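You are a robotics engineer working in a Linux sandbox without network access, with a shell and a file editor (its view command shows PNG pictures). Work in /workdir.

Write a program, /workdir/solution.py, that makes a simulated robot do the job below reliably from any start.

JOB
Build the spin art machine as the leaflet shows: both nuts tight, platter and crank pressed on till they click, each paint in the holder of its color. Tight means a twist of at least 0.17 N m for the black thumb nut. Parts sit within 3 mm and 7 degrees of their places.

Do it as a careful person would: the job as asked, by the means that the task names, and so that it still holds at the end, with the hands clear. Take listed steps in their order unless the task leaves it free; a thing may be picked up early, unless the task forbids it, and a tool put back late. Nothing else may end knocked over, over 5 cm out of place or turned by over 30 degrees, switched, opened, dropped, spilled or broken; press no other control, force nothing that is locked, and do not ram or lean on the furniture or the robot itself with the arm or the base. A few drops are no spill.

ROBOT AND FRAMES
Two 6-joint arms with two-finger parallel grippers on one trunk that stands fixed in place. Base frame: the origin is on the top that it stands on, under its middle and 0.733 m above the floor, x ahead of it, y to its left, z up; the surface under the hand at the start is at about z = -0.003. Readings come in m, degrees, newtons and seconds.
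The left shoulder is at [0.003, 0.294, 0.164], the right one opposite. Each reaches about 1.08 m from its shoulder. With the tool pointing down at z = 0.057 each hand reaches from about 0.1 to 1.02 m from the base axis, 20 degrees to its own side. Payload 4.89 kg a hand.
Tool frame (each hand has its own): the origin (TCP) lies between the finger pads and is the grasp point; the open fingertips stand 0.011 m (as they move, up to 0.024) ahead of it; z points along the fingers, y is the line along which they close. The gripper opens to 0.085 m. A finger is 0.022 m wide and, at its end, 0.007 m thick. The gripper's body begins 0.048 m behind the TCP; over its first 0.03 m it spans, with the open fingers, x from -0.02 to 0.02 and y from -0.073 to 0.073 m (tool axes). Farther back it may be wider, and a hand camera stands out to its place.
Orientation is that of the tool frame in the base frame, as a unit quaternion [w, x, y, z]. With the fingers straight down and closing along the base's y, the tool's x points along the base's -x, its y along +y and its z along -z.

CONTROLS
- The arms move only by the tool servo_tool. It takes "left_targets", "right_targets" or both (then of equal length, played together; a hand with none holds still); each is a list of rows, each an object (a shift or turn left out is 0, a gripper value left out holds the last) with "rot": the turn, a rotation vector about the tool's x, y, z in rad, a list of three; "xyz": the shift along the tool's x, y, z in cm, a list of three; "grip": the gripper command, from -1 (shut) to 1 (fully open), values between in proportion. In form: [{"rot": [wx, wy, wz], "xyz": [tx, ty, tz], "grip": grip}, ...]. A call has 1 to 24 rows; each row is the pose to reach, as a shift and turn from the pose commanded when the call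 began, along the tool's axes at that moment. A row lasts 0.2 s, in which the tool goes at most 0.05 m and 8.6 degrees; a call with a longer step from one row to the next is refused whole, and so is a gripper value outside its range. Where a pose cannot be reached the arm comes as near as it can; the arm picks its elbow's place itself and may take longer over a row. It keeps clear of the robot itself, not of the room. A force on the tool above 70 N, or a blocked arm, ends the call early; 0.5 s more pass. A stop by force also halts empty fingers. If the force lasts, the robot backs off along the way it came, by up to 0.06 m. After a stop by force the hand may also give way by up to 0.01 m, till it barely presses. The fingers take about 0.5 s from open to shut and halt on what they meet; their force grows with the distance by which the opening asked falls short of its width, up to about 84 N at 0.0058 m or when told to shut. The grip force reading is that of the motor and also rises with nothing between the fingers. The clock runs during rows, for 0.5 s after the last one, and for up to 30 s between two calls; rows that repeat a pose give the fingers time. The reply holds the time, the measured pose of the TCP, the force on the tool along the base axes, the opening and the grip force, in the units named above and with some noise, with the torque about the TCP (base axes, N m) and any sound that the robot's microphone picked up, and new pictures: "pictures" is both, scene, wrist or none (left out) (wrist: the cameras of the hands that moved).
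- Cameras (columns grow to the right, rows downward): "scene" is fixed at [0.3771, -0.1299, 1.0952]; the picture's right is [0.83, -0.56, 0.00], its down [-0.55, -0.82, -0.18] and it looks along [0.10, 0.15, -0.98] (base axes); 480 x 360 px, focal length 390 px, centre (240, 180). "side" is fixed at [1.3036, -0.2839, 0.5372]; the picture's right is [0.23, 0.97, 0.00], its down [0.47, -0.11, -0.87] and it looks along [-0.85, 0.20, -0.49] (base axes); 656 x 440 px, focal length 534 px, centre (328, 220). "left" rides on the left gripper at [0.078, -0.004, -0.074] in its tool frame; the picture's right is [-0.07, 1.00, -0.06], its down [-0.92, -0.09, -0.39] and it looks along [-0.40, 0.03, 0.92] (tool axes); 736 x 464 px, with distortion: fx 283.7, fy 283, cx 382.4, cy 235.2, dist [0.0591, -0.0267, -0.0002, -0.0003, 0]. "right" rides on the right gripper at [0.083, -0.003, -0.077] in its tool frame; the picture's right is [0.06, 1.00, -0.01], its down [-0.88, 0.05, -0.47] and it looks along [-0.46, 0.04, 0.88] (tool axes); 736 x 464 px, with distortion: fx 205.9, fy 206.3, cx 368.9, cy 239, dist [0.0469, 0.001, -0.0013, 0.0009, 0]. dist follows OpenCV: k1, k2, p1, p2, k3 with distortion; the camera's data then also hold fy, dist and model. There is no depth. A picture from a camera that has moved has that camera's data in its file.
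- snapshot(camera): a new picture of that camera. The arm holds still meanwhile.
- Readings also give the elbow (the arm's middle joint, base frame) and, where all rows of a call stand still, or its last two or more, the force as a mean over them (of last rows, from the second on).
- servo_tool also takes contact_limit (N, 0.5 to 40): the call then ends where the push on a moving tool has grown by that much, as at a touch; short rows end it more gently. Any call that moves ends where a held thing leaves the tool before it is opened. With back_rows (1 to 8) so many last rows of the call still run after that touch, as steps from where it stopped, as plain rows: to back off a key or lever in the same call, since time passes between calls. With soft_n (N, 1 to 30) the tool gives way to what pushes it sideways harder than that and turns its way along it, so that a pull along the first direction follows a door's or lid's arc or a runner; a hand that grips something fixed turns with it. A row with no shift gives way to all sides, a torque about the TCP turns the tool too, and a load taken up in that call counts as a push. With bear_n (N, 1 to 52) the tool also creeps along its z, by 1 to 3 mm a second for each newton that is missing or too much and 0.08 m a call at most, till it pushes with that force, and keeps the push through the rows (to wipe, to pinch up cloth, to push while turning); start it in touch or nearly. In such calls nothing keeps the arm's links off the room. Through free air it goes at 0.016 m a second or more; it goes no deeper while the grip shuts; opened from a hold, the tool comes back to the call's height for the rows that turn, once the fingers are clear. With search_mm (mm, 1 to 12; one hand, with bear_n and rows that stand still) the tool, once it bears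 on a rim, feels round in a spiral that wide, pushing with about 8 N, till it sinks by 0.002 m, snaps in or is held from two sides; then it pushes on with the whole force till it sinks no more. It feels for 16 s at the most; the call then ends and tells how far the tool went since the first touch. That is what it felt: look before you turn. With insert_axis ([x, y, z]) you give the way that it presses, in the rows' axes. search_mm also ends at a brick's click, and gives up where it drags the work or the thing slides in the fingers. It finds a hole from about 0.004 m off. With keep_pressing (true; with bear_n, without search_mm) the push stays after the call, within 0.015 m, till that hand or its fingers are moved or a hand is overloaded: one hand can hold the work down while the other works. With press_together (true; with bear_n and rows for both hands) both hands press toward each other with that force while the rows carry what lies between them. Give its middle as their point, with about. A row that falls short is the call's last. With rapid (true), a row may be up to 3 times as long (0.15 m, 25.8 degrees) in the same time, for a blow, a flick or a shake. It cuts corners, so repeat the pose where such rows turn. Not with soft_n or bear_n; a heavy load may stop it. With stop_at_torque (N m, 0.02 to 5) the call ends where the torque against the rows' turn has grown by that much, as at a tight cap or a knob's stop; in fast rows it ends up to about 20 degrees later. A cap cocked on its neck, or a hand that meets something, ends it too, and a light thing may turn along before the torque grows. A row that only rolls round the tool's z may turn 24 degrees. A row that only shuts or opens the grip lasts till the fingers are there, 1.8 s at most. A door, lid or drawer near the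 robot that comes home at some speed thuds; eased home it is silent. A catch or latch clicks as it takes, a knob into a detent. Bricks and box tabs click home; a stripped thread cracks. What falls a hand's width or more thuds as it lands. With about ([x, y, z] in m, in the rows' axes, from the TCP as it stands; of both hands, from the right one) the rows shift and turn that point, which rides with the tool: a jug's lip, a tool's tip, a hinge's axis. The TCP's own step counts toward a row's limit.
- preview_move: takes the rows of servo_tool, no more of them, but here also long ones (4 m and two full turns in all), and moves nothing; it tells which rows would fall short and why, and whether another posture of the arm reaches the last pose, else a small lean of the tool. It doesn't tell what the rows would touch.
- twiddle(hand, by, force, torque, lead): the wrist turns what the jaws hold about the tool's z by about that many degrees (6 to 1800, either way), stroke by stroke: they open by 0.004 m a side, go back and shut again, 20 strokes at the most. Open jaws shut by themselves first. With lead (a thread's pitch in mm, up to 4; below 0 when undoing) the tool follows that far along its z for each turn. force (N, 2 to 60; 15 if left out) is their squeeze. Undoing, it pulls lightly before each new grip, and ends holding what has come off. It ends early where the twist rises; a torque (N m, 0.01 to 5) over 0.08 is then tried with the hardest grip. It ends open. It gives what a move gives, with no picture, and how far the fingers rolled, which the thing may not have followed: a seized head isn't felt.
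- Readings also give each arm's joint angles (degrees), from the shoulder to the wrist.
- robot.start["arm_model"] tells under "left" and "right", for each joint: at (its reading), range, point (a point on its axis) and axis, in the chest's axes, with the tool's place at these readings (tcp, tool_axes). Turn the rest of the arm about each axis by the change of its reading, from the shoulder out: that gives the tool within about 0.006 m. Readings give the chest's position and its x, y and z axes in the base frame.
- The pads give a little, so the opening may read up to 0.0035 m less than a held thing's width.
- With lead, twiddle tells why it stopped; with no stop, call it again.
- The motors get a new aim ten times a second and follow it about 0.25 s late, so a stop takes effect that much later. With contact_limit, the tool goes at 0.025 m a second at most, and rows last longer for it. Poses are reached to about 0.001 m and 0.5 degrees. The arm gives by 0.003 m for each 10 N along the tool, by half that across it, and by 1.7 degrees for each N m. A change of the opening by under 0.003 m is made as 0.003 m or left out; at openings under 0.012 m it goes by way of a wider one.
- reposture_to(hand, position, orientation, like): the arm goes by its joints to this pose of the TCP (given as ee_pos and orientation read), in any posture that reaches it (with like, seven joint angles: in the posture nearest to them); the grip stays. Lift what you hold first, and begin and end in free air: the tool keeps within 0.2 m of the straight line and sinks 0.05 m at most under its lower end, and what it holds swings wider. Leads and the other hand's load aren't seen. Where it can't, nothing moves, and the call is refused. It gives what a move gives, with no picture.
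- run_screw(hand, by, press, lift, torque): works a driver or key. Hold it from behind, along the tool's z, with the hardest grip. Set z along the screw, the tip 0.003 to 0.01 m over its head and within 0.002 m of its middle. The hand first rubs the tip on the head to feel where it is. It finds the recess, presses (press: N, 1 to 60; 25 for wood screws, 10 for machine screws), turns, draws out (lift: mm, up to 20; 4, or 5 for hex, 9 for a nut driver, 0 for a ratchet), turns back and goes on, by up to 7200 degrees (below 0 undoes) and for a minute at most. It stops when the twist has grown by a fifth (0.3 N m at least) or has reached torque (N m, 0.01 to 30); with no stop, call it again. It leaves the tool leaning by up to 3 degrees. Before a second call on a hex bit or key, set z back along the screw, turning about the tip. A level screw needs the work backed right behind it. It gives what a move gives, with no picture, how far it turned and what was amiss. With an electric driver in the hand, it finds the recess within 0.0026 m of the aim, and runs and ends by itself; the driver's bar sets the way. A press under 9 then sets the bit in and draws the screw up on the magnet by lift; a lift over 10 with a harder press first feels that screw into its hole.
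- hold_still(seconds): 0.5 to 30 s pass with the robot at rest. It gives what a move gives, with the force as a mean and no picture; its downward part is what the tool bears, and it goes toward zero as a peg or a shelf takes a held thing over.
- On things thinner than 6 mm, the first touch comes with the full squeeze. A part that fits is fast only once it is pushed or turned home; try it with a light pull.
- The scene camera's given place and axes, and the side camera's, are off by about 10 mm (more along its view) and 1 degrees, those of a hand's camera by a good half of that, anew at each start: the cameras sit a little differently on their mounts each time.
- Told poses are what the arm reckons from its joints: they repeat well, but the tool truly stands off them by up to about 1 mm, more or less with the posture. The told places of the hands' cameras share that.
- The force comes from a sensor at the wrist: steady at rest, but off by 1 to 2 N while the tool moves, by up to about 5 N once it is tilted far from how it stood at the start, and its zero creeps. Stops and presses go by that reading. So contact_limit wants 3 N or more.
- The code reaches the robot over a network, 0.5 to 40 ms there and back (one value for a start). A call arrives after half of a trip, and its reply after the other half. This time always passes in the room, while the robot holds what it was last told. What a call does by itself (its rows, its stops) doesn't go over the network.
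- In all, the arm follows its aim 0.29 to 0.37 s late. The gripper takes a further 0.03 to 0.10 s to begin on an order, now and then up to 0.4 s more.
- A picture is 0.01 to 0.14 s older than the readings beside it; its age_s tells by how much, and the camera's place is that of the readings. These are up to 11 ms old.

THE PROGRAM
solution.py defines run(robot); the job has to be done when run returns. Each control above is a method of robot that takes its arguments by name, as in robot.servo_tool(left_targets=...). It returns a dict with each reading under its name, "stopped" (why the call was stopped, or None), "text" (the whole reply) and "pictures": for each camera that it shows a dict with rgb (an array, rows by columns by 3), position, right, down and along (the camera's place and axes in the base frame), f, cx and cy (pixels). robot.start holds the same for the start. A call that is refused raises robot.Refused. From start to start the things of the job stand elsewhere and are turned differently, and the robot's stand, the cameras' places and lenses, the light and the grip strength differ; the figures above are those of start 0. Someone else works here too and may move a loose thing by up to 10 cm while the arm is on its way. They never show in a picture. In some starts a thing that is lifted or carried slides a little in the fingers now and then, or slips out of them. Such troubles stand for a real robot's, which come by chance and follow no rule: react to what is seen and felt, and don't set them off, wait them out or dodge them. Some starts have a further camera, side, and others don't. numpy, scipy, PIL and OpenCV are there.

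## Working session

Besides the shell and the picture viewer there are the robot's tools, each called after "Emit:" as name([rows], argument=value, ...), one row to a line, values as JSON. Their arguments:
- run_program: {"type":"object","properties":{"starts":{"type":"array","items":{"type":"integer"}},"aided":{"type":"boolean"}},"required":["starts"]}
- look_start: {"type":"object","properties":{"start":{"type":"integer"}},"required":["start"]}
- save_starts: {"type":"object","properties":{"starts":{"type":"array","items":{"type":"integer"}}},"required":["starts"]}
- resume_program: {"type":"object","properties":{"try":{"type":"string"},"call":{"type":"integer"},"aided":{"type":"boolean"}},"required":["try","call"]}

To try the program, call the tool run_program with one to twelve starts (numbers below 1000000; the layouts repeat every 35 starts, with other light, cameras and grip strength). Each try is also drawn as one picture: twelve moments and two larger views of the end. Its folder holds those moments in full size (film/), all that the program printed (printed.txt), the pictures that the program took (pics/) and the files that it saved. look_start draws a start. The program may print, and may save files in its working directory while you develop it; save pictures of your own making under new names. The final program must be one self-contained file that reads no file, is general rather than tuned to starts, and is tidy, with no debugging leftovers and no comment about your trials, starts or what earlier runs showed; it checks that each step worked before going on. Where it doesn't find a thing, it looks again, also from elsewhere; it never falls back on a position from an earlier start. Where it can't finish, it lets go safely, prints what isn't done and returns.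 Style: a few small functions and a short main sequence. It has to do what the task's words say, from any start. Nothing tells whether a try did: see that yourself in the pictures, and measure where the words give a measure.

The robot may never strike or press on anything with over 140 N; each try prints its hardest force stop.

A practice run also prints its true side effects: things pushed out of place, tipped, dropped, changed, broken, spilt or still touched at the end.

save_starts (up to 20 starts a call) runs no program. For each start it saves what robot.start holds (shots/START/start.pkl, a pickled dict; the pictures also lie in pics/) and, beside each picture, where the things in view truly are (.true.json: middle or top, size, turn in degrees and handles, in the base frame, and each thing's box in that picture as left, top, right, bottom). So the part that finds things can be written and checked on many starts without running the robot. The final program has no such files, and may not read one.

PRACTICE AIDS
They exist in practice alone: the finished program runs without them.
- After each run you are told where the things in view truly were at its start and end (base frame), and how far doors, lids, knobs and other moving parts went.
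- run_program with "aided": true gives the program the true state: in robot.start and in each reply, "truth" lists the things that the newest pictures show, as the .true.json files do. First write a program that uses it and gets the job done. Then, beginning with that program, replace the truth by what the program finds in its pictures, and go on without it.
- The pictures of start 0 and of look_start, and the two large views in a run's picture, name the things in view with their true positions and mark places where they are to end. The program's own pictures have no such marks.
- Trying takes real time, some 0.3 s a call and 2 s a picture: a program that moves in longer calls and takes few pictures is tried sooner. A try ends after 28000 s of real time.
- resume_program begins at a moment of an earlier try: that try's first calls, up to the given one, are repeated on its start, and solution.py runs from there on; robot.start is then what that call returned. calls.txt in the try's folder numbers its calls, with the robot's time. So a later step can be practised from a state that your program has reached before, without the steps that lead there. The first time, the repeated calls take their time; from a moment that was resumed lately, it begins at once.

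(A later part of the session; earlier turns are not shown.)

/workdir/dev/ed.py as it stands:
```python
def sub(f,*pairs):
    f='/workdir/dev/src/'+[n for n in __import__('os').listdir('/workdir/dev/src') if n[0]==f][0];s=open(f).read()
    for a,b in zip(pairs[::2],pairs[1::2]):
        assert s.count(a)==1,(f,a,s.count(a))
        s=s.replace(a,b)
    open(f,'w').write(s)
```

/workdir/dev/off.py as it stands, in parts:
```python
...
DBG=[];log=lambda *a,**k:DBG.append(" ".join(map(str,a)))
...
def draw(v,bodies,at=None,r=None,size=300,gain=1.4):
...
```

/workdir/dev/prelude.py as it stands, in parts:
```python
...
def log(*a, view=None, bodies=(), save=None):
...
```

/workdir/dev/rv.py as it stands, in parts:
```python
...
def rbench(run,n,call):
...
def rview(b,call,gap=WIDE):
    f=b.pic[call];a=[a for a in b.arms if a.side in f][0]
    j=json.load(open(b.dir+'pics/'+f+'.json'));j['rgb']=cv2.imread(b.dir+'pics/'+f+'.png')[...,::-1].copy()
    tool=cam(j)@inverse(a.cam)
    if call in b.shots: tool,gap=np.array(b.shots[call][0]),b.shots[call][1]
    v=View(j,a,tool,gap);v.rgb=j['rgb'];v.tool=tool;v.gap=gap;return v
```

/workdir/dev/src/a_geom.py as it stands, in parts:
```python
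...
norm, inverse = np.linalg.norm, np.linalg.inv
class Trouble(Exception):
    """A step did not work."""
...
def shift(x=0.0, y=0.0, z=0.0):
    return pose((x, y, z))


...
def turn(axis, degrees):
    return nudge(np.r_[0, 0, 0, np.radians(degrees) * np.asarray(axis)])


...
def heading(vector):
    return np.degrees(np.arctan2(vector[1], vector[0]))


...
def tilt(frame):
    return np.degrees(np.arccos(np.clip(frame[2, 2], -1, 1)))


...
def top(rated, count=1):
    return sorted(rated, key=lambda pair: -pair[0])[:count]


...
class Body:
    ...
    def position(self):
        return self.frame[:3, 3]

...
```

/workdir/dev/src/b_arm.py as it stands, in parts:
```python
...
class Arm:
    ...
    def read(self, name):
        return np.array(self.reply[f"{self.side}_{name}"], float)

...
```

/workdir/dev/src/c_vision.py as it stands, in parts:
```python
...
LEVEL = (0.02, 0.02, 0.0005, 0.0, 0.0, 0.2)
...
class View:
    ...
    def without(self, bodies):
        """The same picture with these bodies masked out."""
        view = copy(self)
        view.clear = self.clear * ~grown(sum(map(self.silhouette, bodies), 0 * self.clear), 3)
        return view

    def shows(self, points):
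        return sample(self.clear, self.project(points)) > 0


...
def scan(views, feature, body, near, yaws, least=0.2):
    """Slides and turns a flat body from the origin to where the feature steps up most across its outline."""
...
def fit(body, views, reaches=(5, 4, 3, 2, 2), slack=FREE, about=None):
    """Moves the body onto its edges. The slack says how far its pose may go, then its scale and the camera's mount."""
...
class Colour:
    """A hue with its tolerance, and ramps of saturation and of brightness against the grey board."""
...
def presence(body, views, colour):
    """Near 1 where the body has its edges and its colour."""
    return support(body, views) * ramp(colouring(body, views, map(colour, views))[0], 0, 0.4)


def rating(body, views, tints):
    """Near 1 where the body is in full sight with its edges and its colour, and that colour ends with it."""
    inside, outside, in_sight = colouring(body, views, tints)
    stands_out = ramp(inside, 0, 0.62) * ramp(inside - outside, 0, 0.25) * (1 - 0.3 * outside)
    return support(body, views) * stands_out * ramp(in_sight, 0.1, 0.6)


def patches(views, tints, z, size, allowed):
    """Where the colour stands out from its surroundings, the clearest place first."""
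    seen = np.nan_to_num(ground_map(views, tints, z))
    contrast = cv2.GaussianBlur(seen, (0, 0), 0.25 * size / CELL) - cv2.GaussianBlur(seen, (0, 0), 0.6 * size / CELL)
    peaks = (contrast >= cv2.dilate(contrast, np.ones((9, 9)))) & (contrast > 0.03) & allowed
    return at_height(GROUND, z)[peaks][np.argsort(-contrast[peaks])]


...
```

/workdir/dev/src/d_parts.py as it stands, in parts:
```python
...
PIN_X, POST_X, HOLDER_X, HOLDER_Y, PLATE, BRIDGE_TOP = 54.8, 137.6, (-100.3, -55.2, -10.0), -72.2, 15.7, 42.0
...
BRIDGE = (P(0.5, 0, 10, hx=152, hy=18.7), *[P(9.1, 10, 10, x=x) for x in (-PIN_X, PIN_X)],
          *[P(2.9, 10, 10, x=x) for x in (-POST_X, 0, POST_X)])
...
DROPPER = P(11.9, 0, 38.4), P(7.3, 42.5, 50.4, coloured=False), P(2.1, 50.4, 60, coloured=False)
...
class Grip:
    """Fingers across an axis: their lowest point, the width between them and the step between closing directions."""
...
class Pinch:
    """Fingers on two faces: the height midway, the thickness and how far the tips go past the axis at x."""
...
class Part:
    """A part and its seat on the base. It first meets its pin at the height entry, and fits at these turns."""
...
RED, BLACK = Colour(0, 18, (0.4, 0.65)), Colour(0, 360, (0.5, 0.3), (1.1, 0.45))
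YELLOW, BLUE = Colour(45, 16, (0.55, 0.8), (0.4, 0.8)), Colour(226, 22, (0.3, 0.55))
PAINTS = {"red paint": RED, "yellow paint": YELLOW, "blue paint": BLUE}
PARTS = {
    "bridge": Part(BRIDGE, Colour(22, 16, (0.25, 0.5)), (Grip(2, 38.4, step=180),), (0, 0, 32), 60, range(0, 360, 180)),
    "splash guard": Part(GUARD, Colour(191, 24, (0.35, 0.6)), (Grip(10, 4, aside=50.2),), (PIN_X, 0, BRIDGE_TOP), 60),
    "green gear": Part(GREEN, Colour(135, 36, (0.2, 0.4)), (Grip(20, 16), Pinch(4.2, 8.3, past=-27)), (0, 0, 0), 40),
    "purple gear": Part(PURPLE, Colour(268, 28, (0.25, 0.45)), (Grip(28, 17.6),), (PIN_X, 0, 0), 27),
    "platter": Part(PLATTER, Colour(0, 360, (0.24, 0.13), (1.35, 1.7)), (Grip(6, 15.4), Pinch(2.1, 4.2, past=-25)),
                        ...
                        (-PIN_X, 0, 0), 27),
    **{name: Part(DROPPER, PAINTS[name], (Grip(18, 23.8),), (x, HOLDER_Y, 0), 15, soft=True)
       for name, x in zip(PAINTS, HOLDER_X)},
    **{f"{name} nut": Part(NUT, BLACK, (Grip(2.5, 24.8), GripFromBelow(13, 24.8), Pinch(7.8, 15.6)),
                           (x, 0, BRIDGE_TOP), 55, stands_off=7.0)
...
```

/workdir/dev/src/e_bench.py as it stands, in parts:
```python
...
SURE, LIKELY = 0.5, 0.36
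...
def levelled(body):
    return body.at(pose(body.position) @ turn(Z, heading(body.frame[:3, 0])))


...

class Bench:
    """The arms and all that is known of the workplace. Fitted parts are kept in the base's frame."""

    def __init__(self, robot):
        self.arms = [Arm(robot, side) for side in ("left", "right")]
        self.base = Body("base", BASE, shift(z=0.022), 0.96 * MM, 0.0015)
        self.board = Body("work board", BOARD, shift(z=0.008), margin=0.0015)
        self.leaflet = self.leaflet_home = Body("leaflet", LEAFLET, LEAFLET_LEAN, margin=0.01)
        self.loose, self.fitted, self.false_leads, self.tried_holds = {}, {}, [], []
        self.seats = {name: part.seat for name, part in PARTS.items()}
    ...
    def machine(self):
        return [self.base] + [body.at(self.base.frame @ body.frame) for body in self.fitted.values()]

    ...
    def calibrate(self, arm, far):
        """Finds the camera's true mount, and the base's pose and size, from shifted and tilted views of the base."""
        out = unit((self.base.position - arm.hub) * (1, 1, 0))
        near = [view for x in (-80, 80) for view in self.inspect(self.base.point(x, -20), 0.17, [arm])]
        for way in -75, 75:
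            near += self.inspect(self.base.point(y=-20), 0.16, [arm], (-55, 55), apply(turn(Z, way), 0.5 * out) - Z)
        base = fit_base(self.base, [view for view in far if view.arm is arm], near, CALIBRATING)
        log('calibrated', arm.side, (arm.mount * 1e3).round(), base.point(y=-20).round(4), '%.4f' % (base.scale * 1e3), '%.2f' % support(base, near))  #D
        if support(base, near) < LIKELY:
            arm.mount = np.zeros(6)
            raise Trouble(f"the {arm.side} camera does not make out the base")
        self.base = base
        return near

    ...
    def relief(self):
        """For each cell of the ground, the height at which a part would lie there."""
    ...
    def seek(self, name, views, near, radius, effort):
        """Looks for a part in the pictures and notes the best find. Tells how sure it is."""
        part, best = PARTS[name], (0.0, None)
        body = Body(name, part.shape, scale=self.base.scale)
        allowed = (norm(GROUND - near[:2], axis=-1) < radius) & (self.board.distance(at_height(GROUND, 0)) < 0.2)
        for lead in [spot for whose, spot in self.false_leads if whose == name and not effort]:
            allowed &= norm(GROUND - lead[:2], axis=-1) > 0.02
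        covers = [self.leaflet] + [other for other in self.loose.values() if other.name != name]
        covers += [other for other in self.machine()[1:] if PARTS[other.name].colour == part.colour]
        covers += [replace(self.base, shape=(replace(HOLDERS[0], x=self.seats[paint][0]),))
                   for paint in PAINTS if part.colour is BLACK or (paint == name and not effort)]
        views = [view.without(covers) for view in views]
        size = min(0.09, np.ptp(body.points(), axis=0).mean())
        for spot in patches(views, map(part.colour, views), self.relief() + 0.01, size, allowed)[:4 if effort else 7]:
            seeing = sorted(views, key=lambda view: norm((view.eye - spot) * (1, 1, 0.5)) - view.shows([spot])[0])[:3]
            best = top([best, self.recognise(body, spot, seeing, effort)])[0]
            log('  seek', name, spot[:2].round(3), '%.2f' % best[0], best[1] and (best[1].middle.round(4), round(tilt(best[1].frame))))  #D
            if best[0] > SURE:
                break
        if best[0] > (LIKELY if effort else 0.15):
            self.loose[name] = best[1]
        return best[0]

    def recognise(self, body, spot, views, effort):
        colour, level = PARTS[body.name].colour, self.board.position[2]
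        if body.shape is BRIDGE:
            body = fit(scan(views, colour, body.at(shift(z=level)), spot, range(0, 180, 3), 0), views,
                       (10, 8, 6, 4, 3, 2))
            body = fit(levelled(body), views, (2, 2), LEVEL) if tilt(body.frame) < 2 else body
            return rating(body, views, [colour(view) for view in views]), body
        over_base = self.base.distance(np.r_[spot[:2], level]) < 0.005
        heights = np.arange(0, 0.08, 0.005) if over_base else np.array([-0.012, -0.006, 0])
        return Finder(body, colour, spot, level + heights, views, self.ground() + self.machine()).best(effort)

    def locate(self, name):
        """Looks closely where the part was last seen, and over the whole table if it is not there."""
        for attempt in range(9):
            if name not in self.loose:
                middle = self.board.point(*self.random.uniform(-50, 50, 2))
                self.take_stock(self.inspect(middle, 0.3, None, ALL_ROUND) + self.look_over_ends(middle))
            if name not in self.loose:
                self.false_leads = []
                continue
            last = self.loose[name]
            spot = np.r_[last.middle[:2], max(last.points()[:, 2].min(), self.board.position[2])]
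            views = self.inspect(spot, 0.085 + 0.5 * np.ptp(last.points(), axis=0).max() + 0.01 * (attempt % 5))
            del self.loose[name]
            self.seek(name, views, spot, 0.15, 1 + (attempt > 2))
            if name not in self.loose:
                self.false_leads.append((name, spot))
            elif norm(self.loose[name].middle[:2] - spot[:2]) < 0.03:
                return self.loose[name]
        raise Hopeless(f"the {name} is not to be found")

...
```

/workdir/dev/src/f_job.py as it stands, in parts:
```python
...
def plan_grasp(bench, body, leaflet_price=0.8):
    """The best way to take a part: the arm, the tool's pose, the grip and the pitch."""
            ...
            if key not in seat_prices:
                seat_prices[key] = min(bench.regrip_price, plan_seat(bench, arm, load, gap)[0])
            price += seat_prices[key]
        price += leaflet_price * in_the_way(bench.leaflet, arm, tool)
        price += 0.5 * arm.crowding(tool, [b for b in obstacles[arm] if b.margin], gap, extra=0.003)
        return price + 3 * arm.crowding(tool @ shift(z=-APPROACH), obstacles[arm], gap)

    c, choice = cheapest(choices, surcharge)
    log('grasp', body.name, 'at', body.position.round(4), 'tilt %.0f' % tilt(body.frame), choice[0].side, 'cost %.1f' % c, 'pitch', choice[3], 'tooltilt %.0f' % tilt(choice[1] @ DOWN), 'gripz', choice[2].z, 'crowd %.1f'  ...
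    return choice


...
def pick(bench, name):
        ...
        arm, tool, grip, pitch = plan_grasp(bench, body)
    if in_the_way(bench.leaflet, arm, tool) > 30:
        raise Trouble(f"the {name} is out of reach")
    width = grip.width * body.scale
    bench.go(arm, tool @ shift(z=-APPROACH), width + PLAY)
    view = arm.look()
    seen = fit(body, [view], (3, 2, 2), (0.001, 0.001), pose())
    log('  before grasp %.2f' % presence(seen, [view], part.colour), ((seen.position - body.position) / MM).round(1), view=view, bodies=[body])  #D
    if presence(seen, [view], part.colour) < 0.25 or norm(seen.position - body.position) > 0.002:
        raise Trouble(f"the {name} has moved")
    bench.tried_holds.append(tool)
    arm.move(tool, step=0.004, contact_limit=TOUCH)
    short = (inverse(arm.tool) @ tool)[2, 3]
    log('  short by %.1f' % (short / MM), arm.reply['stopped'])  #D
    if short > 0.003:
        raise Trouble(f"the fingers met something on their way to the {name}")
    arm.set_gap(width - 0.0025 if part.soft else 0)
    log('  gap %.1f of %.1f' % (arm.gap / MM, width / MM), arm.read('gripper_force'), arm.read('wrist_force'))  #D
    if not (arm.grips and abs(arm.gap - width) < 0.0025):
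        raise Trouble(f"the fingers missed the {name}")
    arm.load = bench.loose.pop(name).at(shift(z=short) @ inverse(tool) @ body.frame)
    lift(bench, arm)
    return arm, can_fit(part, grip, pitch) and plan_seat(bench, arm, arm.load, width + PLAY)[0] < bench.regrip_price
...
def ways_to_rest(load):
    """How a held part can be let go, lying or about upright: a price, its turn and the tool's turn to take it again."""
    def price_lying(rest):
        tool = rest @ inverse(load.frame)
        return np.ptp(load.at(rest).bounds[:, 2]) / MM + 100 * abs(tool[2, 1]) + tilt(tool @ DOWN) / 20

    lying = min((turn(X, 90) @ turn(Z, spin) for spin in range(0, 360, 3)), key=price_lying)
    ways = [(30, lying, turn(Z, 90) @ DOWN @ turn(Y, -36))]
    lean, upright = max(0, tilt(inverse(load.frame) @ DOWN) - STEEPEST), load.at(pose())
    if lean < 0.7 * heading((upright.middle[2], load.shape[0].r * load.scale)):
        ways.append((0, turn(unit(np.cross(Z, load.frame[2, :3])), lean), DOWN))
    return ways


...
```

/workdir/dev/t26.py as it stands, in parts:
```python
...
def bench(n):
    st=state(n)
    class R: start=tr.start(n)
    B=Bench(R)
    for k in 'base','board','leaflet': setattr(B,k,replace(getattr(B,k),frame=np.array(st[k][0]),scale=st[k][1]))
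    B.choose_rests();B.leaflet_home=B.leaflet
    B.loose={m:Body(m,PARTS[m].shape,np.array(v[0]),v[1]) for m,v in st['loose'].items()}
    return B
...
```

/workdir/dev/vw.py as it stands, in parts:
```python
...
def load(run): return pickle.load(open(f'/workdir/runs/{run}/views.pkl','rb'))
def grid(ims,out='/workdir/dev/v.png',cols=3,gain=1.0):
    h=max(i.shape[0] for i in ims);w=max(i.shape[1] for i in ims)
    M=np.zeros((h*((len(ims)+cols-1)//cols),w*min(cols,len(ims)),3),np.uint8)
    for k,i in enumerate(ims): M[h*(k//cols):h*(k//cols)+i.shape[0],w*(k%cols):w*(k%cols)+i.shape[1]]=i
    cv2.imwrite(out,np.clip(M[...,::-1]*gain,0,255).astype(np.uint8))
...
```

```bash
cd /workdir/runs; awk '/===== second nut/{f=1} f{print}' 019_start139/log.txt | grep "nut\|blue\|inspect" | grep -v " up " | cut -c1-130 | awk '{k=$3$4$5$9$10$11; if(k!=p)print; p=k}' | head -64; echo; awk '/===== purple/{f=1} /===== green/{f=0} f{print}' 019_start132/log.txt | grep "purple\|inspect" | cut -c1-130 | awk '{k=$3$4$5$9$10$11; if(k!=p)print; p=k}' | head -30
```

```text
 563 1286 ===== second nut
 563 1286 inspect [0.723 0.362 0.004] left cost 7 dist 0.10 [-0. -0. -1.]
 571 1301   seek second nut [0.724 0.362] 0.72 (array([0.7244, 0.3626, 0.0031]), 28)
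 571 1301 grasp second nut at [ 0.7199  0.3622 -0.0043] tilt 28 left cost 12.4 pitch -24 tooltilt 4 gripz 2.5 crowd 0.0 leaf 0
 575 1316         T black thumb nut (0.724, 0.362, 0.002) 26 -104.0
 576 1318         T black thumb nut (0.723, 0.362, 0.032) 26 -104.0
 576 1318 DROP second nut [0.499 0.128 0.086] height 82 in base [148. -31.  73.]
 577 1321         T black thumb nut (0.468, 0.154, 0.016) 90 180.0
 579 1325 inspect [0.47  0.119 0.065] left cost 5 dist 0.12 [-0. -0. -1.]
 584 1330 inspect [0.47  0.119 0.057] left cost 5 dist 0.10 [-0. -0. -1.]
 591 1337   seek second nut [0.388 0.11 ] 0.12 (array([0.3868, 0.1022, 0.0114]), 140)
 591 1337   seek second nut [0.416 0.09 ] 0.19 (array([0.4122, 0.1071, 0.0176]), 65)
 591 1337   seek second nut [0.468 0.174] 0.24 (array([0.4696, 0.1615, 0.0167]), 117)
 591 1337 inspect [ 0.487 -0.052  0.004] right cost 6 dist 0.30 [-0. -0. -1.]
 601 1365 inspect [ 0.481 -0.352  0.004] right cost 4 dist 0.30 [-0. -0. -1.]
 610 1375 inspect [0.493 0.248 0.004] left cost 5 dist 0.30 [-0. -0. -1.]
 620 1390   seek blue paint [0.396 0.086] 0.54 (array([0.396 , 0.0858, 0.0318]), 0)
 620 1390   seek second nut [ 0.4   -0.258] 0.00 (array([ 0.3893, -0.2617,  0.0125]), 85)
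 620 1390   seek second nut [0.384 0.106] 0.06 (array([0.3785, 0.1132, 0.0116]), 0)
 620 1390   seek second nut [ 0.22  -0.198] 0.06 (array([0.3785, 0.1132, 0.0116]), 0)
 620 1390   seek second nut [0.416 0.086] 0.24 (array([0.412 , 0.1018, 0.0153]), 75)
 620 1390   seek second nut [ 0.164 -0.338] 0.24 (array([0.412 , 0.1018, 0.0153]), 75)
 620 1390   seek second nut [0.468 0.174] 0.29 (array([0.4686, 0.1603, 0.0165]), 28)
 620 1390 inspect [0.469 0.16  0.006] left cost 5 dist 0.11 [-0. -0. -1.]
 627 1409   seek second nut [0.388 0.106] 0.22 (array([0.3857, 0.1057, 0.0106]), 53)
 627 1409   seek second nut [0.416 0.09 ] 0.27 (array([0.4132, 0.1029, 0.015 ]), 118)
 627 1409   seek second nut [0.54  0.142] 0.27 (array([0.4132, 0.1029, 0.015 ]), 118)
 627 1409 inspect [0.552 0.004 0.004] left cost 6 dist 0.30 [-0. -0. -1.]
 636 1431 inspect [ 0.546 -0.296  0.004] right cost 5 dist 0.30 [-0. -0. -1.]
 646 1446 inspect [0.558 0.304 0.004] left cost 5 dist 0.30 [-0. -0. -1.]
 656 1462   seek blue paint [0.396 0.086] 0.57 (array([0.3968, 0.0859, 0.0322]), 0)
 656 1462   seek second nut [0.388 0.106] 0.12 (array([0.3909, 0.1113, 0.0115]), 0)
 656 1462   seek second nut [ 0.168 -0.334] 0.12 (array([0.3909, 0.1113, 0.0115]), 0)
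 656 1462   seek second nut [0.416 0.094] 0.23 (array([0.4128, 0.1111, 0.0186]), 66)
 656 1462   seek second nut [0.416 0.074] 0.35 (array([0.4121, 0.0758, 0.0137]), 117)
 656 1462   seek second nut [0.408 0.27 ] 0.35 (array([0.4121, 0.0758, 0.0137]), 117)
 656 1462   seek second nut [0.396 0.214] 0.35 (array([0.4121, 0.0758, 0.0137]), 117)
 656 1462 inspect [0.412 0.076 0.004] left cost 5 dist 0.12 [-0. -0. -1.]
 663 1482   seek second nut [0.384 0.106] 0.11 (array([0.3834, 0.1061, 0.0117]), 180)
 663 1482   seek second nut [0.52  0.142] 0.14 (array([0.4994, 0.1444, 0.0203]), 95)
 663 1482   seek second nut [0.416 0.082] 0.37 (array([0.4132, 0.0987, 0.0156]), 95)
 663 1482   seek second nut [ 0.412 -0.05 ] 0.37 (array([0.4132, 0.0987, 0.0156]), 95)
 663 1482 grasp second nut at [0.4206 0.0985 0.0164] tilt 95 left cost 122.6 pitch -110 tooltilt 15 gripz 2.5 crowd 11.5 leaf 0
 665 1504 TROUBLE the second nut has moved
 667 1507 inspect [0.413 0.099 0.004] left cost 5 dist 0.10 [-0. -0. -1.]
 674 1515   seek second nut [0.388 0.106] 0.11 (array([0.3855, 0.1035, 0.0116]), 0)
 674 1515   seek second nut [0.532 0.142] 0.22 (array([0.5067, 0.1454, 0.0112]), 85)
 674 1515   seek second nut [0.416 0.082] 0.29 (array([0.4135, 0.0979, 0.0129]), 94)
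 674 1515 inspect [ 0.572 -0.05   0.004] right cost 6 dist 0.30 [-0. -0. -1.]
 684 1543 inspect [ 0.566 -0.349  0.004] right cost 5 dist 0.30 [-0. -0. -1.]
 693 1553 inspect [0.578 0.25  0.004] left cost 5 dist 0.30 [-0. -0. -1.]
 704 1570   seek blue paint [0.396 0.086] 0.60 (array([0.3961, 0.0857, 0.0321]), 0)
 704 1570   seek second nut [ 0.4   -0.254] 0.03 (array([ 0.4098, -0.2635,  0.0166]), 80)
 704 1570   seek second nut [0.392 0.106] 0.10 (array([0.3915, 0.1059, 0.0159]), 77)
 704 1570   seek second nut [ 0.172 -0.338] 0.15 (array([ 0.1522, -0.3357, -0.0006]), 0)
 704 1570   seek second nut [0.432 0.286] 0.15 (array([ 0.1522, -0.3357, -0.0006]), 0)
 704 1570 inspect [0.496 0.039 0.004] left cost 6 dist 0.30 [-0. -0. -1.]
 713 1592 inspect [ 0.49  -0.261  0.004] right cost 5 dist 0.30 [-0. -0. -1.]
 724 1610 inspect [0.502 0.339 0.004] left cost 4 dist 0.30 [-0. -0. -1.]
 735 1627   seek blue paint [0.396 0.086] 0.53 (array([0.3969, 0.086 , 0.0321]), 0)
 735 1627   seek second nut [0.388 0.106] 0.12 (array([0.386 , 0.104 , 0.0083]), 58)
 735 1627   seek second nut [ 0.168 -0.334] 0.12 (array([0.386 , 0.104 , 0.0083]), 58)
 735 1627   seek second nut [0.416 0.094] 0.34 (array([0.4138, 0.1045, 0.0166]), 82)
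 735 1627   seek second nut [ 0.4   -0.258] 0.34 (array([0.4138, 0.1045, 0.0166]), 82)

  89  125 ===== purple gear
  89  125 inspect [ 0.721 -0.386  0.005] right cost 12 dist 0.11 [ 0.39 -0.23 -0.89]
  98  170   seek purple gear [ 0.72  -0.386] 0.57 (array([ 0.7198, -0.3849,  0.0344]), 0)
  98  170 grasp purple gear at [ 0.7204 -0.3857  0.0052] tilt 0 right cost 26.4 pitch -35 tooltilt 35 gripz 28 crowd 0.0 leaf 20
 108  208 inspect [ 0.451 -0.173 -0.003] right cost 5 dist 0.36 [-0. -0. -1.]
 117  219 inspect [ 0.72  -0.385  0.005] right cost 11 dist 0.11 [ 0.39 -0.23 -0.89]
 124  229   seek purple gear [ 0.72  -0.386] 0.55 (array([ 0.7196, -0.3849,  0.0343]), 0)
 124  229 grasp purple gear at [ 0.7202 -0.3857  0.005 ] tilt 0 right cost 25.1 pitch -35 tooltilt 35 gripz 28 crowd 0.0 leaf 18
 131  254         T purple gear (0.721, -0.387, 0.035) 0 78.0
 133  258 DROP purple gear [ 0.572 -0.093  0.108] height 102 in base [-30. -53.  89.]
 134  261         T purple gear (0.534, -0.085, 0.034) 102 10.0
 136  264 inspect [ 0.566 -0.073  0.005] right cost 6 dist 0.12 [-0. -0. -1.]
 143  273   seek purple gear [ 0.536 -0.102] 0.47 (array([ 0.5388, -0.0876,  0.0377]), 101)
 143  273 inspect [ 0.539 -0.088  0.021] right cost 6 dist 0.13 [-0. -0. -1.]
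 150  296   seek purple gear [ 0.536 -0.102] 0.50 (array([ 0.5385, -0.0876,  0.0367]), 102)
 150  296 grasp purple gear at [ 0.5409 -0.1128  0.0382] tilt 102 right cost 26.7 pitch 75 tooltilt 27 gripz 28 crowd 0.0 leaf 0
 155  323         T purple gear (0.534, -0.085, 0.035) 102 9.0
 156  325         T purple gear (0.534, -0.085, 0.064) 102 10.0
 156  325 set down purple gear [0.605 0.173 0.009] cost 7.5 tilt 13 tooltilt 62
 157  332         T purple gear (0.534, -0.085, 0.114) 102 10.0
 158  334         T purple gear (0.66, -0.203, 0.019) 103 -169.0
 159  335         T purple gear (0.632, -0.209, 0.018) 101 128.0
 160  337 inspect [ 0.518 -0.228  0.005] right cost 5 dist 0.11 [-0. -0. -1.]
 167  345   seek purple gear [ 0.628 -0.194] 0.37 (array([ 0.6264, -0.2057,  0.0225]), 104)
 167  345 inspect [ 0.626 -0.206  0.005] right cost 6 dist 0.13 [-0. -0. -1.]
 174  358   seek purple gear [ 0.624 -0.194] 0.33 (array([ 0.6262, -0.2054,  0.0211]), 102)
 174  358 inspect [ 0.58  -0.108  0.005] right cost 6 dist 0.30 [-0. -0. -1.]
 183  375 inspect [ 0.578 -0.408  0.005] right cost 5 dist 0.30 [-0. -0. -1.]
 192  386 inspect [0.582 0.192 0.005] left cost 6 dist 0.30 [-0. -0. -1.]
 202  403   seek purple gear [0.408 0.45 ] 0.26 (array([0.4082, 0.4612, 0.0046]), 88)
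```

```bash
cd /workdir/dev; grep -l "GAVE UP (.*nut" ../runs/018*/log.txt; for d in $(grep -l "GAVE UP (.*nut" ../runs/018*/log.txt); do grep -A9 "DROP .* nut" $d | grep -v " up " | cut -c1-140; done
cat > t38.py <<'E'
from rv import *
ims=[]
for run,n,name,c,at in eval(sys.argv[1]):
    b=rbench(run,n,c);b.base=b.base.at(np.array(b.shots[c][3]));b.loose.pop(name,None)
    V=[rview(b,k) for k in sorted(b.pic) if k<=c][-3:];at=np.array(at)
    for v in V:
        ims.append(draw(v,[],at,0.04,260,2.0))
    for k in 1,.6,.4:
        DBG.clear();old=PARTS[name];PARTS[name]=replace(old,colour=replace(old.colour,brightness=tuple(k*np.array(old.colour.brightness))));BLACK0=BLACK
        if 'nut' in name: BLACK=PARTS[name].colour
        b.loose.pop(name,None);b.seek(name,V,at,0.15,1);print(n,c,k,[l[7+len(name):] for l in DBG if 'seek' in l]);PARTS[name]=old;BLACK=BLACK0
grid(ims,cols=6)
E
```

```text
../runs/018_start113/log.txt
../runs/018_start115/log.txt
 214  402 DROP first nut [ 0.738 -0.181  0.043] height 31 in base [-231. -216.   16.]
 215  404     heard thud
 215  404         T black thumb nut (1.1, -0.006, -0.71) 90 -57.0
 215  404 TROUBLE something slipped out of the right hand
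 217  407 inspect [ 0.715 -0.169  0.012] right cost 7 dist 0.10 [-0. -0. -1.]
 224  415   seek first nut [ 0.704 -0.294] 0.13 (array([ 0.7119, -0.2913,  0.0235]), 68)
 224  415   seek first nut [ 0.728 -0.31 ] 0.13 (array([ 0.7119, -0.2913,  0.0235]), 68)
 270  498 DROP first nut [ 0.454 -0.198  0.083] height 80 in base [-198.   23.   66.]
 271  500 TROUBLE something slipped out of the right hand
 273  504 inspect [ 0.454 -0.198  0.003] right cost 5 dist 0.10 [-0. -0. -1.]
 280  511   seek first nut [ 0.456 -0.202] 0.68 (array([ 0.4542, -0.1988,  0.0107]), 0)
 280  511 grasp first nut at [ 0.4542 -0.1988  0.0031] tilt 0 right cost 8.4 pitch 0 tooltilt 0 gripz 2.5 crowd 0.0 leaf 0
 282  522   before grasp 0.62 [-0.3  0.2  0. ] [o034]
 283  526   short by -0.0 None
 284  527         T black thumb nut (0.454, -0.199, 0.011) 1 -5.0
 284  527   gap 24.5 of 24.2 38.8 [ 0.1 -1.5 -0.1]
 285  528         T black thumb nut (0.454, -0.199, 0.04) 0 -4.0
--
 318  596 DROP second nut [0.486 0.128 0.078] height 75 in base [138.   0.  61.]
 319  598         T black thumb nut (0.457, 0.173, 0.015) 90 -165.0
 319  598 TROUBLE something slipped out of the left hand
 321  601 inspect [0.486 0.128 0.067] left cost 5 dist 0.12 [-0. -0. -1.]
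 326  607   base moved [-0.1 -0.2  0.6] 0.04 deg sup 0.58 [o046]
 326  607   confirm 0.00 [ 2.8 -1.9 -4.3] [o047]
 326  607 inspect [0.486 0.128 0.059] left cost 5 dist 0.10 [-0. -0. -1.]
 333  614   seek second nut [0.448 0.162] 0.22 (array([0.4485, 0.1583, 0.0127]), 114)
```

```bash
cd /workdir/dev; export OMP_NUM_THREADS=1; python t38.py "[(19,139,'second nut',591,(.468,.154,.016)),(19,139,'second nut',627,(.468,.154,.016)),(18,115,'second nut',333,(.457,.173,.015)),(19,132,'purple gear',174,(.63,-.207,.018))]"
```

```text
139 591 1 [' [0.388 0.11 ] 0.12 (array([0.3868, 0.1022, 0.0114]), 140)', ' [0.416 0.09 ] 0.19 (array([0.4122, 0.1071, 0.0176]), 65)', ' [0.468 0.174] 0.24 (array([0.4696, 0.1615, 0.0167]), 117)', ' [0.396 0.238] 0.24 (array([0.4696, 0.1615, 0.0167]), 117)']
139 591 0.6 [' [0.444 0.15 ] 0.26 (array([0.4492, 0.1466, 0.0213]), 88)', ' [0.464 0.166] 0.33 (array([0.4694, 0.1599, 0.016 ]), 63)', ' [0.388 0.106] 0.33 (array([0.4694, 0.1599, 0.016 ]), 63)', ' [0.416 0.09 ] 0.33 (array([0.4694, 0.1599, 0.016 ]), 63)']
139 591 0.4 [' [0.444 0.146] 0.20 (array([0.4448, 0.1509, 0.0181]), 46)', ' [0.464 0.162] 0.35 (array([0.4693, 0.1599, 0.0159]), 63)', ' [0.42  0.118] 0.35 (array([0.4693, 0.1599, 0.0159]), 63)', ' [0.392 0.102] 0.35 (array([0.4693, 0.1599, 0.0159]), 63)']
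139 627 1 [' [0.388 0.11 ] 0.24 (array([0.3873, 0.1147, 0.0136]), 128)', ' [0.416 0.094] 0.28 (array([0.4134, 0.1022, 0.0153]), 117)', ' [0.396 0.21 ] 0.28 (array([0.4134, 0.1022, 0.0153]), 117)', ' [0.54  0.142] 0.28 (array([0.4134, 0.1022, 0.0153]), 117)']
139 627 0.6 [' [0.444 0.15 ] 0.33 (array([0.441 , 0.1472, 0.0171]), 114)', ' [0.472 0.158] 0.33 (array([0.441 , 0.1472, 0.0171]), 114)', ' [0.392 0.106] 0.33 (array([0.441 , 0.1472, 0.0171]), 114)', ' [0.4   0.206] 0.33 (array([0.441 , 0.1472, 0.0171]), 114)']
139 627 0.4 [' [0.456 0.158] 0.30 (array([0.4697, 0.1567, 0.0157]), 77)', ' [0.416 0.19 ] 0.30 (array([0.4697, 0.1567, 0.0157]), 77)', ' [0.512 0.142] 0.30 (array([0.4697, 0.1567, 0.0157]), 77)', ' [0.4   0.226] 0.30 (array([0.4697, 0.1567, 0.0157]), 77)']
115 333 1 [' [0.448 0.162] 0.22 (array([0.4485, 0.1583, 0.0127]), 114)', ' [0.428 0.21 ] 0.22 (array([0.4485, 0.1583, 0.0127]), 114)', ' [0.52  0.154] 0.22 (array([0.4485, 0.1583, 0.0127]), 114)', ' [0.556 0.15 ] 0.22 (array([0.4485, 0.1583, 0.0127]), 114)']
115 333 0.6 [' [0.448 0.162] 0.25 (array([0.4491, 0.1572, 0.0194]), 91)', ' [0.428 0.206] 0.25 (array([0.4491, 0.1572, 0.0194]), 91)', ' [0.52 0.15] 0.25 (array([0.4491, 0.1572, 0.0194]), 91)', ' [0.44  0.238] 0.25 (array([0.4491, 0.1572, 0.0194]), 91)']
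115 333 0.4 [' [0.452 0.162] 0.42 (array([0.4572, 0.1721, 0.0151]), 91)', ' [0.52 0.15] 0.42 (array([0.4572, 0.1721, 0.0151]), 91)', ' [0.428 0.206] 0.42 (array([0.4572, 0.1721, 0.0151]), 91)', ' [0.428 0.058] 0.42 (array([0.4572, 0.1721, 0.0151]), 91)']
132 174 1 [' [ 0.624 -0.194] 0.33 (array([ 0.6262, -0.2054,  0.0211]), 102)']
132 174 0.6 [' [ 0.624 -0.194] 0.33 (array([ 0.6262, -0.2054,  0.0211]), 102)']
132 174 0.4 [' [ 0.624 -0.194] 0.33 (array([ 0.6262, -0.2054,  0.0211]), 102)']
```

View /workdir/dev/v.png

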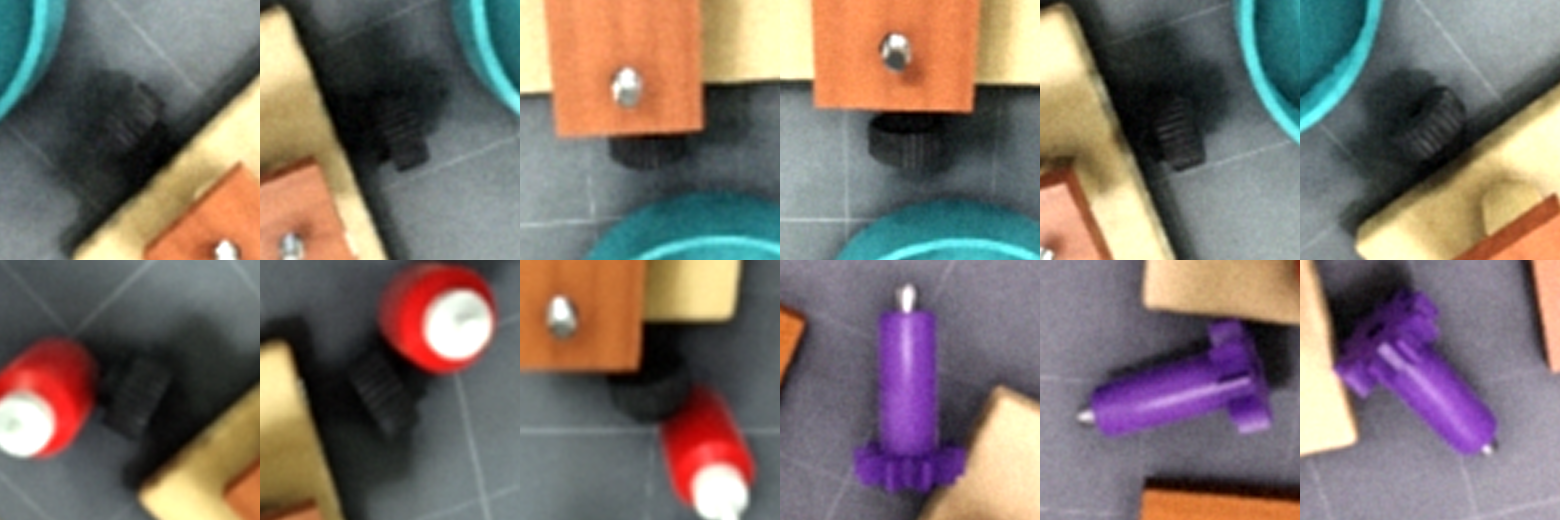

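```bash
cd /workdir/dev; python - <<'E'
from ed import sub
sub('d','''PAINTS = {"red paint"''','''BLACK_IN_SHADE = replace(BLACK, brightness=(0.44, 0.18))
PAINTS = {"red paint"''',
'''    "bridge": Part(BRIDGE, Colour(22, 16, (0.25, 0.5)), (Grip(2, 38.4, step=180),), (0, 0, 32), 60, range(0, 360, 180)),
''','''    "bridge": Part(BRIDGE, Colour(22, 16, (0.25, 0.5)), (Grip(2, 38.4, step=180), Pinch(5, 10, past=-3)),
                   (0, 0, 32), 60, range(0, 360, 180)),
''',
'''    **{name: Part(DROPPER, PAINTS[name], (Grip(18, 23.8),), (x, HOLDER_Y, 0), 15, soft=True)
       for name, x in zip(PAINTS, HOLDER_X)},
''','''    **{name: Part(DROPPER, PAINTS[name], (Grip(18, 23.8), Grip(0, 23.8), Grip(41, 14.6)), (x, HOLDER_Y, 0), 15,
                  soft=True) for name, x in zip(PAINTS, HOLDER_X)},
''')
sub('e','''        for spot in patches(views, map(part.colour, views), self.relief() + 0.01, size, allowed)[:4 if effort else 7]:
            seeing = sorted(views, key=lambda view: norm((view.eye - spot) * (1, 1, 0.5)) - view.shows([spot])[0])[:3]
            best = top([best, self.recognise(body, spot, seeing, effort)])[0]
''','''        colours, most = (BLACK, BLACK_IN_SHADE) if part.colour is BLACK else (part.colour,), 4 if effort else 7
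        for colour, spot in [(colour, spot) for colour in colours
                             for spot in patches(views, map(colour, views), self.relief() + 0.01, size, allowed)[:most]]:
            best = top([best, self.recognise(body, colour, spot, views, effort)])[0]
''','''        if best[0] > (LIKELY if effort else 0.15):
''','''        if best[0] > 0.15:
''','''    def recognise(self, body, spot, views, effort):
        colour, level = PARTS[body.name].colour, self.board.position[2]
        if body.shape is BRIDGE:
            body = fit(scan(views, colour, body.at(shift(z=level)), spot, range(0, 180, 3), 0), views,
                       (10, 8, 6, 4, 3, 2))
            body = fit(levelled(body), views, (2, 2), LEVEL) if tilt(body.frame) < 2 else body
            return rating(body, views, [colour(view) for view in views]), body
''','''    def recognise(self, body, colour, spot, views, effort):
        level = self.board.position[2]
        roofs = [other for other in self.machine() if other.shape is BRIDGE and other.position[2] > spot[2]]
        views = sorted(views, key=lambda view: norm((view.eye - spot) * (1, 1, 0.5)) - view.shows([spot])[0])
        views = [view.without(roofs) for view in views[:3]]
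        if body.shape is BRIDGE:
            return find_plank(body, colour, spot, level, views)
''','''        for attempt in range(9):
            if name not in self.loose:
                middle''','''        best = 0
        for attempt in range(9):
            if name not in self.loose:
                middle''','''            self.seek(name, views, spot, 0.15, 1 + (attempt > 2))
            if name not in self.loose:
                self.false_leads.append((name, spot))
''','''            sureness = self.seek(name, views, spot, 0.15, 1 + (attempt > 2))
            best = max(best, sureness)
            if sureness < (np.clip(0.85 * best, 0.28, LIKELY) if attempt > 2 or best > LIKELY else LIKELY):
                self.loose.pop(name, None)
                self.false_leads.append((name, spot))
''','''class Bench:
''','''def find_plank(body, colour, spot, level, views):
    """Finds a long flat part: on the board if it lies there, else with one end or both propped up."""
    best, tints = (0.0, body), [colour(view) for view in views]
    for low, high in itertools.combinations_with_replacement((0, 0.02, 0.045, 0.07), 2):
        propped = body.at(shift(z=level + (low + high) / 2) @ turn(Y, heading((0.3, high - low))))
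        found = fit(scan(views, colour, propped, spot, range(0, 360, 3), 0), views, (10, 8, 6, 4, 3, 2))
        found = fit(levelled(found), views, (2, 2), LEVEL) if tilt(found.frame) < 2 else fit(found, views)
        best = top([best, (rating(found, views, tints), found)])[0]
        if best[0] > SURE:
            break
    return best


class Bench:
''')
sub('f','''    log('grasp', body.name,''','''    if not choice:
        raise Trouble(f"there is no way to take the {body.name}")
    log('grasp', body.name,''','''    if presence(seen, [view], part.colour) < 0.25 or norm(seen.position - body.position) > 0.002:
        raise Trouble(f"the {name} has moved")
    bench.tried_holds.append(tool)
''','''    bench.tried_holds.append(tool)
    if (presence(seen, [view], part.colour) < max(0.08, 0.25 / len(bench.tried_holds))
            or norm(seen.position - body.position) > 0.002):
        raise Trouble(f"the {name} has moved")
''','load.shape[0].r * load.scale','(load.shape[0].r + load.shape[0].hy) * load.scale')
E
cat > t39.py <<'E'
from rv import *
for run,n,name,c,at in eval(sys.argv[1]):
    b=rbench(run,n,c);b.base=b.base.at(np.array(b.shots[c][3]));b.loose.pop(name,None)
    V=[rview(b,k) for k in sorted(b.pic) if k<=c][-3:];at=np.array(at);DBG.clear();t=time.time()
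    b.seek(name,V,at,0.15,1);print(n,c,'%.0fs'%(time.time()-t),[l[7+len(name):] for l in DBG if 'seek' in l])
    if name in b.loose: DBG.clear();plan_grasp(b,b.loose[name]);print('  ',DBG,flush=True)
E
export OMP_NUM_THREADS=1; (python t39.py "[(19,139,'second nut',591,(.468,.154,.016)),(19,139,'second nut',627,(.468,.154,.016)),(18,115,'second nut',333,(.457,.173,.015)),(19,132,'blue paint',1205,(.56,-.06,0)),(19,152,'yellow paint',842,(.577,-.04,0))]" > o0 2>&1 & python t39.py "[(19,128,'bridge',286,(.466,.028,.048)),(19,136,'bridge',218,(.491,.035,.05)),(19,116,'bridge',227,(.542,-.012,.01))]" > o1 2>&1; wait); cat o0 o1; tail -5 ../runs/019_start116/log.txt | cut -c1-150
```

```text
139 591 22s [' [0.388 0.11 ] 0.12 (array([0.3868, 0.1022, 0.0114]), 140)', ' [0.416 0.09 ] 0.19 (array([0.4122, 0.1071, 0.0176]), 65)', ' [0.468 0.174] 0.19 (array([0.4122, 0.1071, 0.0176]), 65)', ' [0.396 0.238] 0.19 (array([0.4122, 0.1071, 0.0176]), 65)', ' [0.444 0.146] 0.26 (array([0.4651, 0.1461, 0.0157]), 82)', ' [0.464 0.162] 0.26 (array([0.4651, 0.1461, 0.0157]), 82)', ' [0.42  0.118] 0.26 (array([0.4651, 0.1461, 0.0157]), 82)', ' [0.392 0.102] 0.26 (array([0.4651, 0.1461, 0.0157]), 82)']
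   ['grasp second nut at [0.465  0.1536 0.0144] tilt 82 left cost 33.0 pitch 118 tooltilt 36 gripz 13 crowd 0.0 leaf 0']
139 627 21s [' [0.388 0.11 ] 0.24 (array([0.3873, 0.1147, 0.0136]), 128)', ' [0.416 0.094] 0.26 (array([0.4134, 0.1053, 0.0152]), 118)', ' [0.396 0.21 ] 0.26 (array([0.4134, 0.1053, 0.0152]), 118)', ' [0.54  0.142] 0.26 (array([0.4134, 0.1053, 0.0152]), 118)', ' [0.456 0.158] 0.33 (array([0.4695, 0.1531, 0.016 ]), 101)', ' [0.416 0.19 ] 0.33 (array([0.4695, 0.1531, 0.016 ]), 101)', ' [0.512 0.142] 0.33 (array([0.4695, 0.1531, 0.016 ]), 101)', ' [0.4   0.226] 0.33 (array([0.4695, 0.1531, 0.016 ]), 101)']
   ['grasp second nut at [0.4696 0.1456 0.0178] tilt 101 left cost 27.9 pitch 75 tooltilt 26 gripz 2.5 crowd 0.4 leaf 0']
115 333 26s [' [0.448 0.162] 0.16 (array([0.4456, 0.1596, 0.0099]), 114)', ' [0.428 0.21 ] 0.16 (array([0.4456, 0.1596, 0.0099]), 114)', ' [0.52  0.154] 0.16 (array([0.4456, 0.1596, 0.0099]), 114)', ' [0.556 0.15 ] 0.18 (array([0.5417, 0.1569, 0.0232]), 78)', ' [0.452 0.162] 0.41 (array([0.4573, 0.1721, 0.0154]), 91)', ' [0.52 0.15] 0.41 (array([0.4573, 0.1721, 0.0154]), 91)', ' [0.428 0.206] 0.41 (array([0.4573, 0.1721, 0.0154]), 91)', ' [0.428 0.058] 0.41 (array([0.4573, 0.1721, 0.0154]), 91)']
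   ['grasp second nut at [0.4546 0.1801 0.0156] tilt 91 left cost 32.0 pitch -90 tooltilt 1 gripz 2.5 crowd 0.2 leaf 0']
132 1205 5s [' [ 0.564 -0.078] 0.42 (array([ 0.561 , -0.0879,  0.0366]), 107)']
   ['grasp blue paint at [ 0.5583 -0.0618  0.0422] tilt 107 right cost 64.8 pitch -110 tooltilt 29 gripz 18 crowd 3.8 leaf 0']
152 842 5s [' [ 0.556 -0.054] 0.56 (array([ 0.558 , -0.0489,  0.0354]), 111)']
   ['grasp yellow paint at [ 0.577  -0.0368  0.0421] tilt 111 right cost 342.7 pitch 135 tooltilt 24 gripz 0 crowd 13.8 leaf 0']
128 286 14s [' [0.46 0.09] 0.70 (array([0.469 , 0.0278, 0.0687]), 43)']
   ['grasp bridge at [0.4657 0.0277 0.0652] tilt 43 left cost 38.8 pitch 90 tooltilt 54 gripz 5 crowd 0.0 leaf 1']
136 218 10s [' [ 0.496 -0.01 ] 0.77 (array([0.5066, 0.0334, 0.0636]), 11)']
   ['grasp bridge at [0.5062 0.0342 0.0591] tilt 11 left cost 7.4 pitch 0 tooltilt 11 gripz 2 crowd 0.0 leaf 0']
116 227 61s [' [ 0.504 -0.058] 0.35 (array([ 0.6106, -0.0185,  0.0269]), 30)', ' [0.62 0.09] 0.35 (array([ 0.6106, -0.0185,  0.0269]), 30)', ' [ 0.6   -0.138] 0.35 (array([ 0.6106, -0.0185,  0.0269]), 30)']
   ['grasp bridge at [ 0.6082 -0.0183  0.0226] tilt 30 left cost 22.4 pitch 12 tooltilt 32 gripz 2 crowd 1.4 leaf 0']
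 255  482   seek blue paint [0.476 0.322] 0.52 (array([0.4763, 0.3234, 0.0395]), 0)
 255  482   seek first nut [0.756 0.334] 0.60 (array([0.7533, 0.3322, 0.0173]), 0)
 255  482   seek second nut [ 0.648 -0.314] 0.65 (array([ 0.6509, -0.3242,  0.0175]), 0)
 255  482 inspect [ 0.612 -0.019  0.01 ] right cost 7 dist 0.25 [-0. -0. -1.]
 263  506   seek bridge [ 0.504 -0.058] 0.86 (array([ 0.6122, -0.0191,  0.0271]), 53)
```

```bash
cd /workdir/dev; python - <<'E'
from ed import sub
sub('d','''    **{name: Part(DROPPER, PAINTS[name], (Grip(18, 23.8), Grip(0, 23.8), Grip(41, 14.6)), (x, HOLDER_Y, 0), 15,
                  soft=True) for name, x in zip(PAINTS, HOLDER_X)},
''','''    **{name: Part(DROPPER, PAINTS[name], (Grip(18, 23.8),), (x, HOLDER_Y, 0), 15, soft=True)
       for name, x in zip(PAINTS, HOLDER_X)},
''')
sub('e','''        roofs = [other for other in self.machine() if other.shape is BRIDGE and other.position[2] > spot[2]]
        views = sorted(views, key=lambda view: norm((view.eye - spot) * (1, 1, 0.5)) - view.shows([spot])[0])
        views = [view.without(roofs) for view in views[:3]]
''','''        views = sorted(views, key=lambda view: norm((view.eye - spot) * (1, 1, 0.5)) - view.shows([spot])[0])[:3]
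''')
import glob,re
for d in sorted(glob.glob('/workdir/runs/01[4-9]_*')):
    try: L=open(d+'/log.txt').read().split('\n')
    except: continue
    bz=[float(re.findall(r'[-\d.]+',l.split('board')[1])[2]) for l in L if ' board [' in l];sc=[float(l.split()[-2]) for l in L if 'calibrated' in l]
    for i,l in enumerate(L):
        m=re.search(r'grasp (\w+) paint at \[(.*?)\] tilt (\d+).*pitch (-?\d+)',l)
        if m and 80<int(m[3])<100 and bz:
            z=float(m[2].split()[2]);nx=[]
            for k in L[i+1:]:
                if 'inspect' in k: break
                if 'lowered' in k: nx.append(k.split()[4])
                if 'DROP' in k: nx.append('D')
            print(d[14:],m[1],'dz %.1f'%((z-bz[0])*1e3-11.9*sc[-1]),'t',m[3],'p',m[4],*nx,end=' | ')
E
```

```text
014_start43 yellow dz -1.8 t 89 p -35 0.2 | 015_start55 yellow dz -13.9 t 88 p -35 0.8 | 015_start56 blue dz -15.8 t 87 p -110 | 015_start56 blue dz -2.6 t 88 p -35 1.0 | 015_start63 blue dz -15.4 t 88 p -110 | 015_start63 blue dz -1.8 t 88 p -35 0.9 | 016_start102 red dz -13.4 t 89 p 62 | 017_start107 blue dz -14.4 t 87 p -110 | 017_start107 blue dz -1.2 t 89 p -35 0.1 | 017_start137 red dz -14.0 t 88 p 62 | 017_start137 yellow dz -1.2 t 89 p 62 | 018_start115 blue dz -2.5 t 87 p -35 14.4 1.0 | 018_start120 blue dz -1.7 t 88 p 54 | 018_start125 yellow dz -13.1 t 89 p -35 D | 018_start125 yellow dz -1.2 t 88 p 45 0.1 | 018_start125 blue dz -1.3 t 88 p -35 13.2 0.8 | 019_start126 yellow dz -1.8 t 88 p -35 0.1 | 019_start126 blue dz -14.7 t 88 p 110 D | 019_start126 blue dz -2.1 t 88 p -35 13.8 6.9 -0.8 | 019_start131 blue dz -1.7 t 88 p 62 | 019_start133 blue dz -14.6 t 88 p 110 | 019_start133 blue dz -1.5 t 89 p -35 1.2 | 019_start136 red dz -2.4 t 88 p -35 13.5 10.1 -2.0 | 019_start152 red dz -1.2 t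 89 p -35 D | 019_start152 red dz -1.4 t 89 p 62 | 
```

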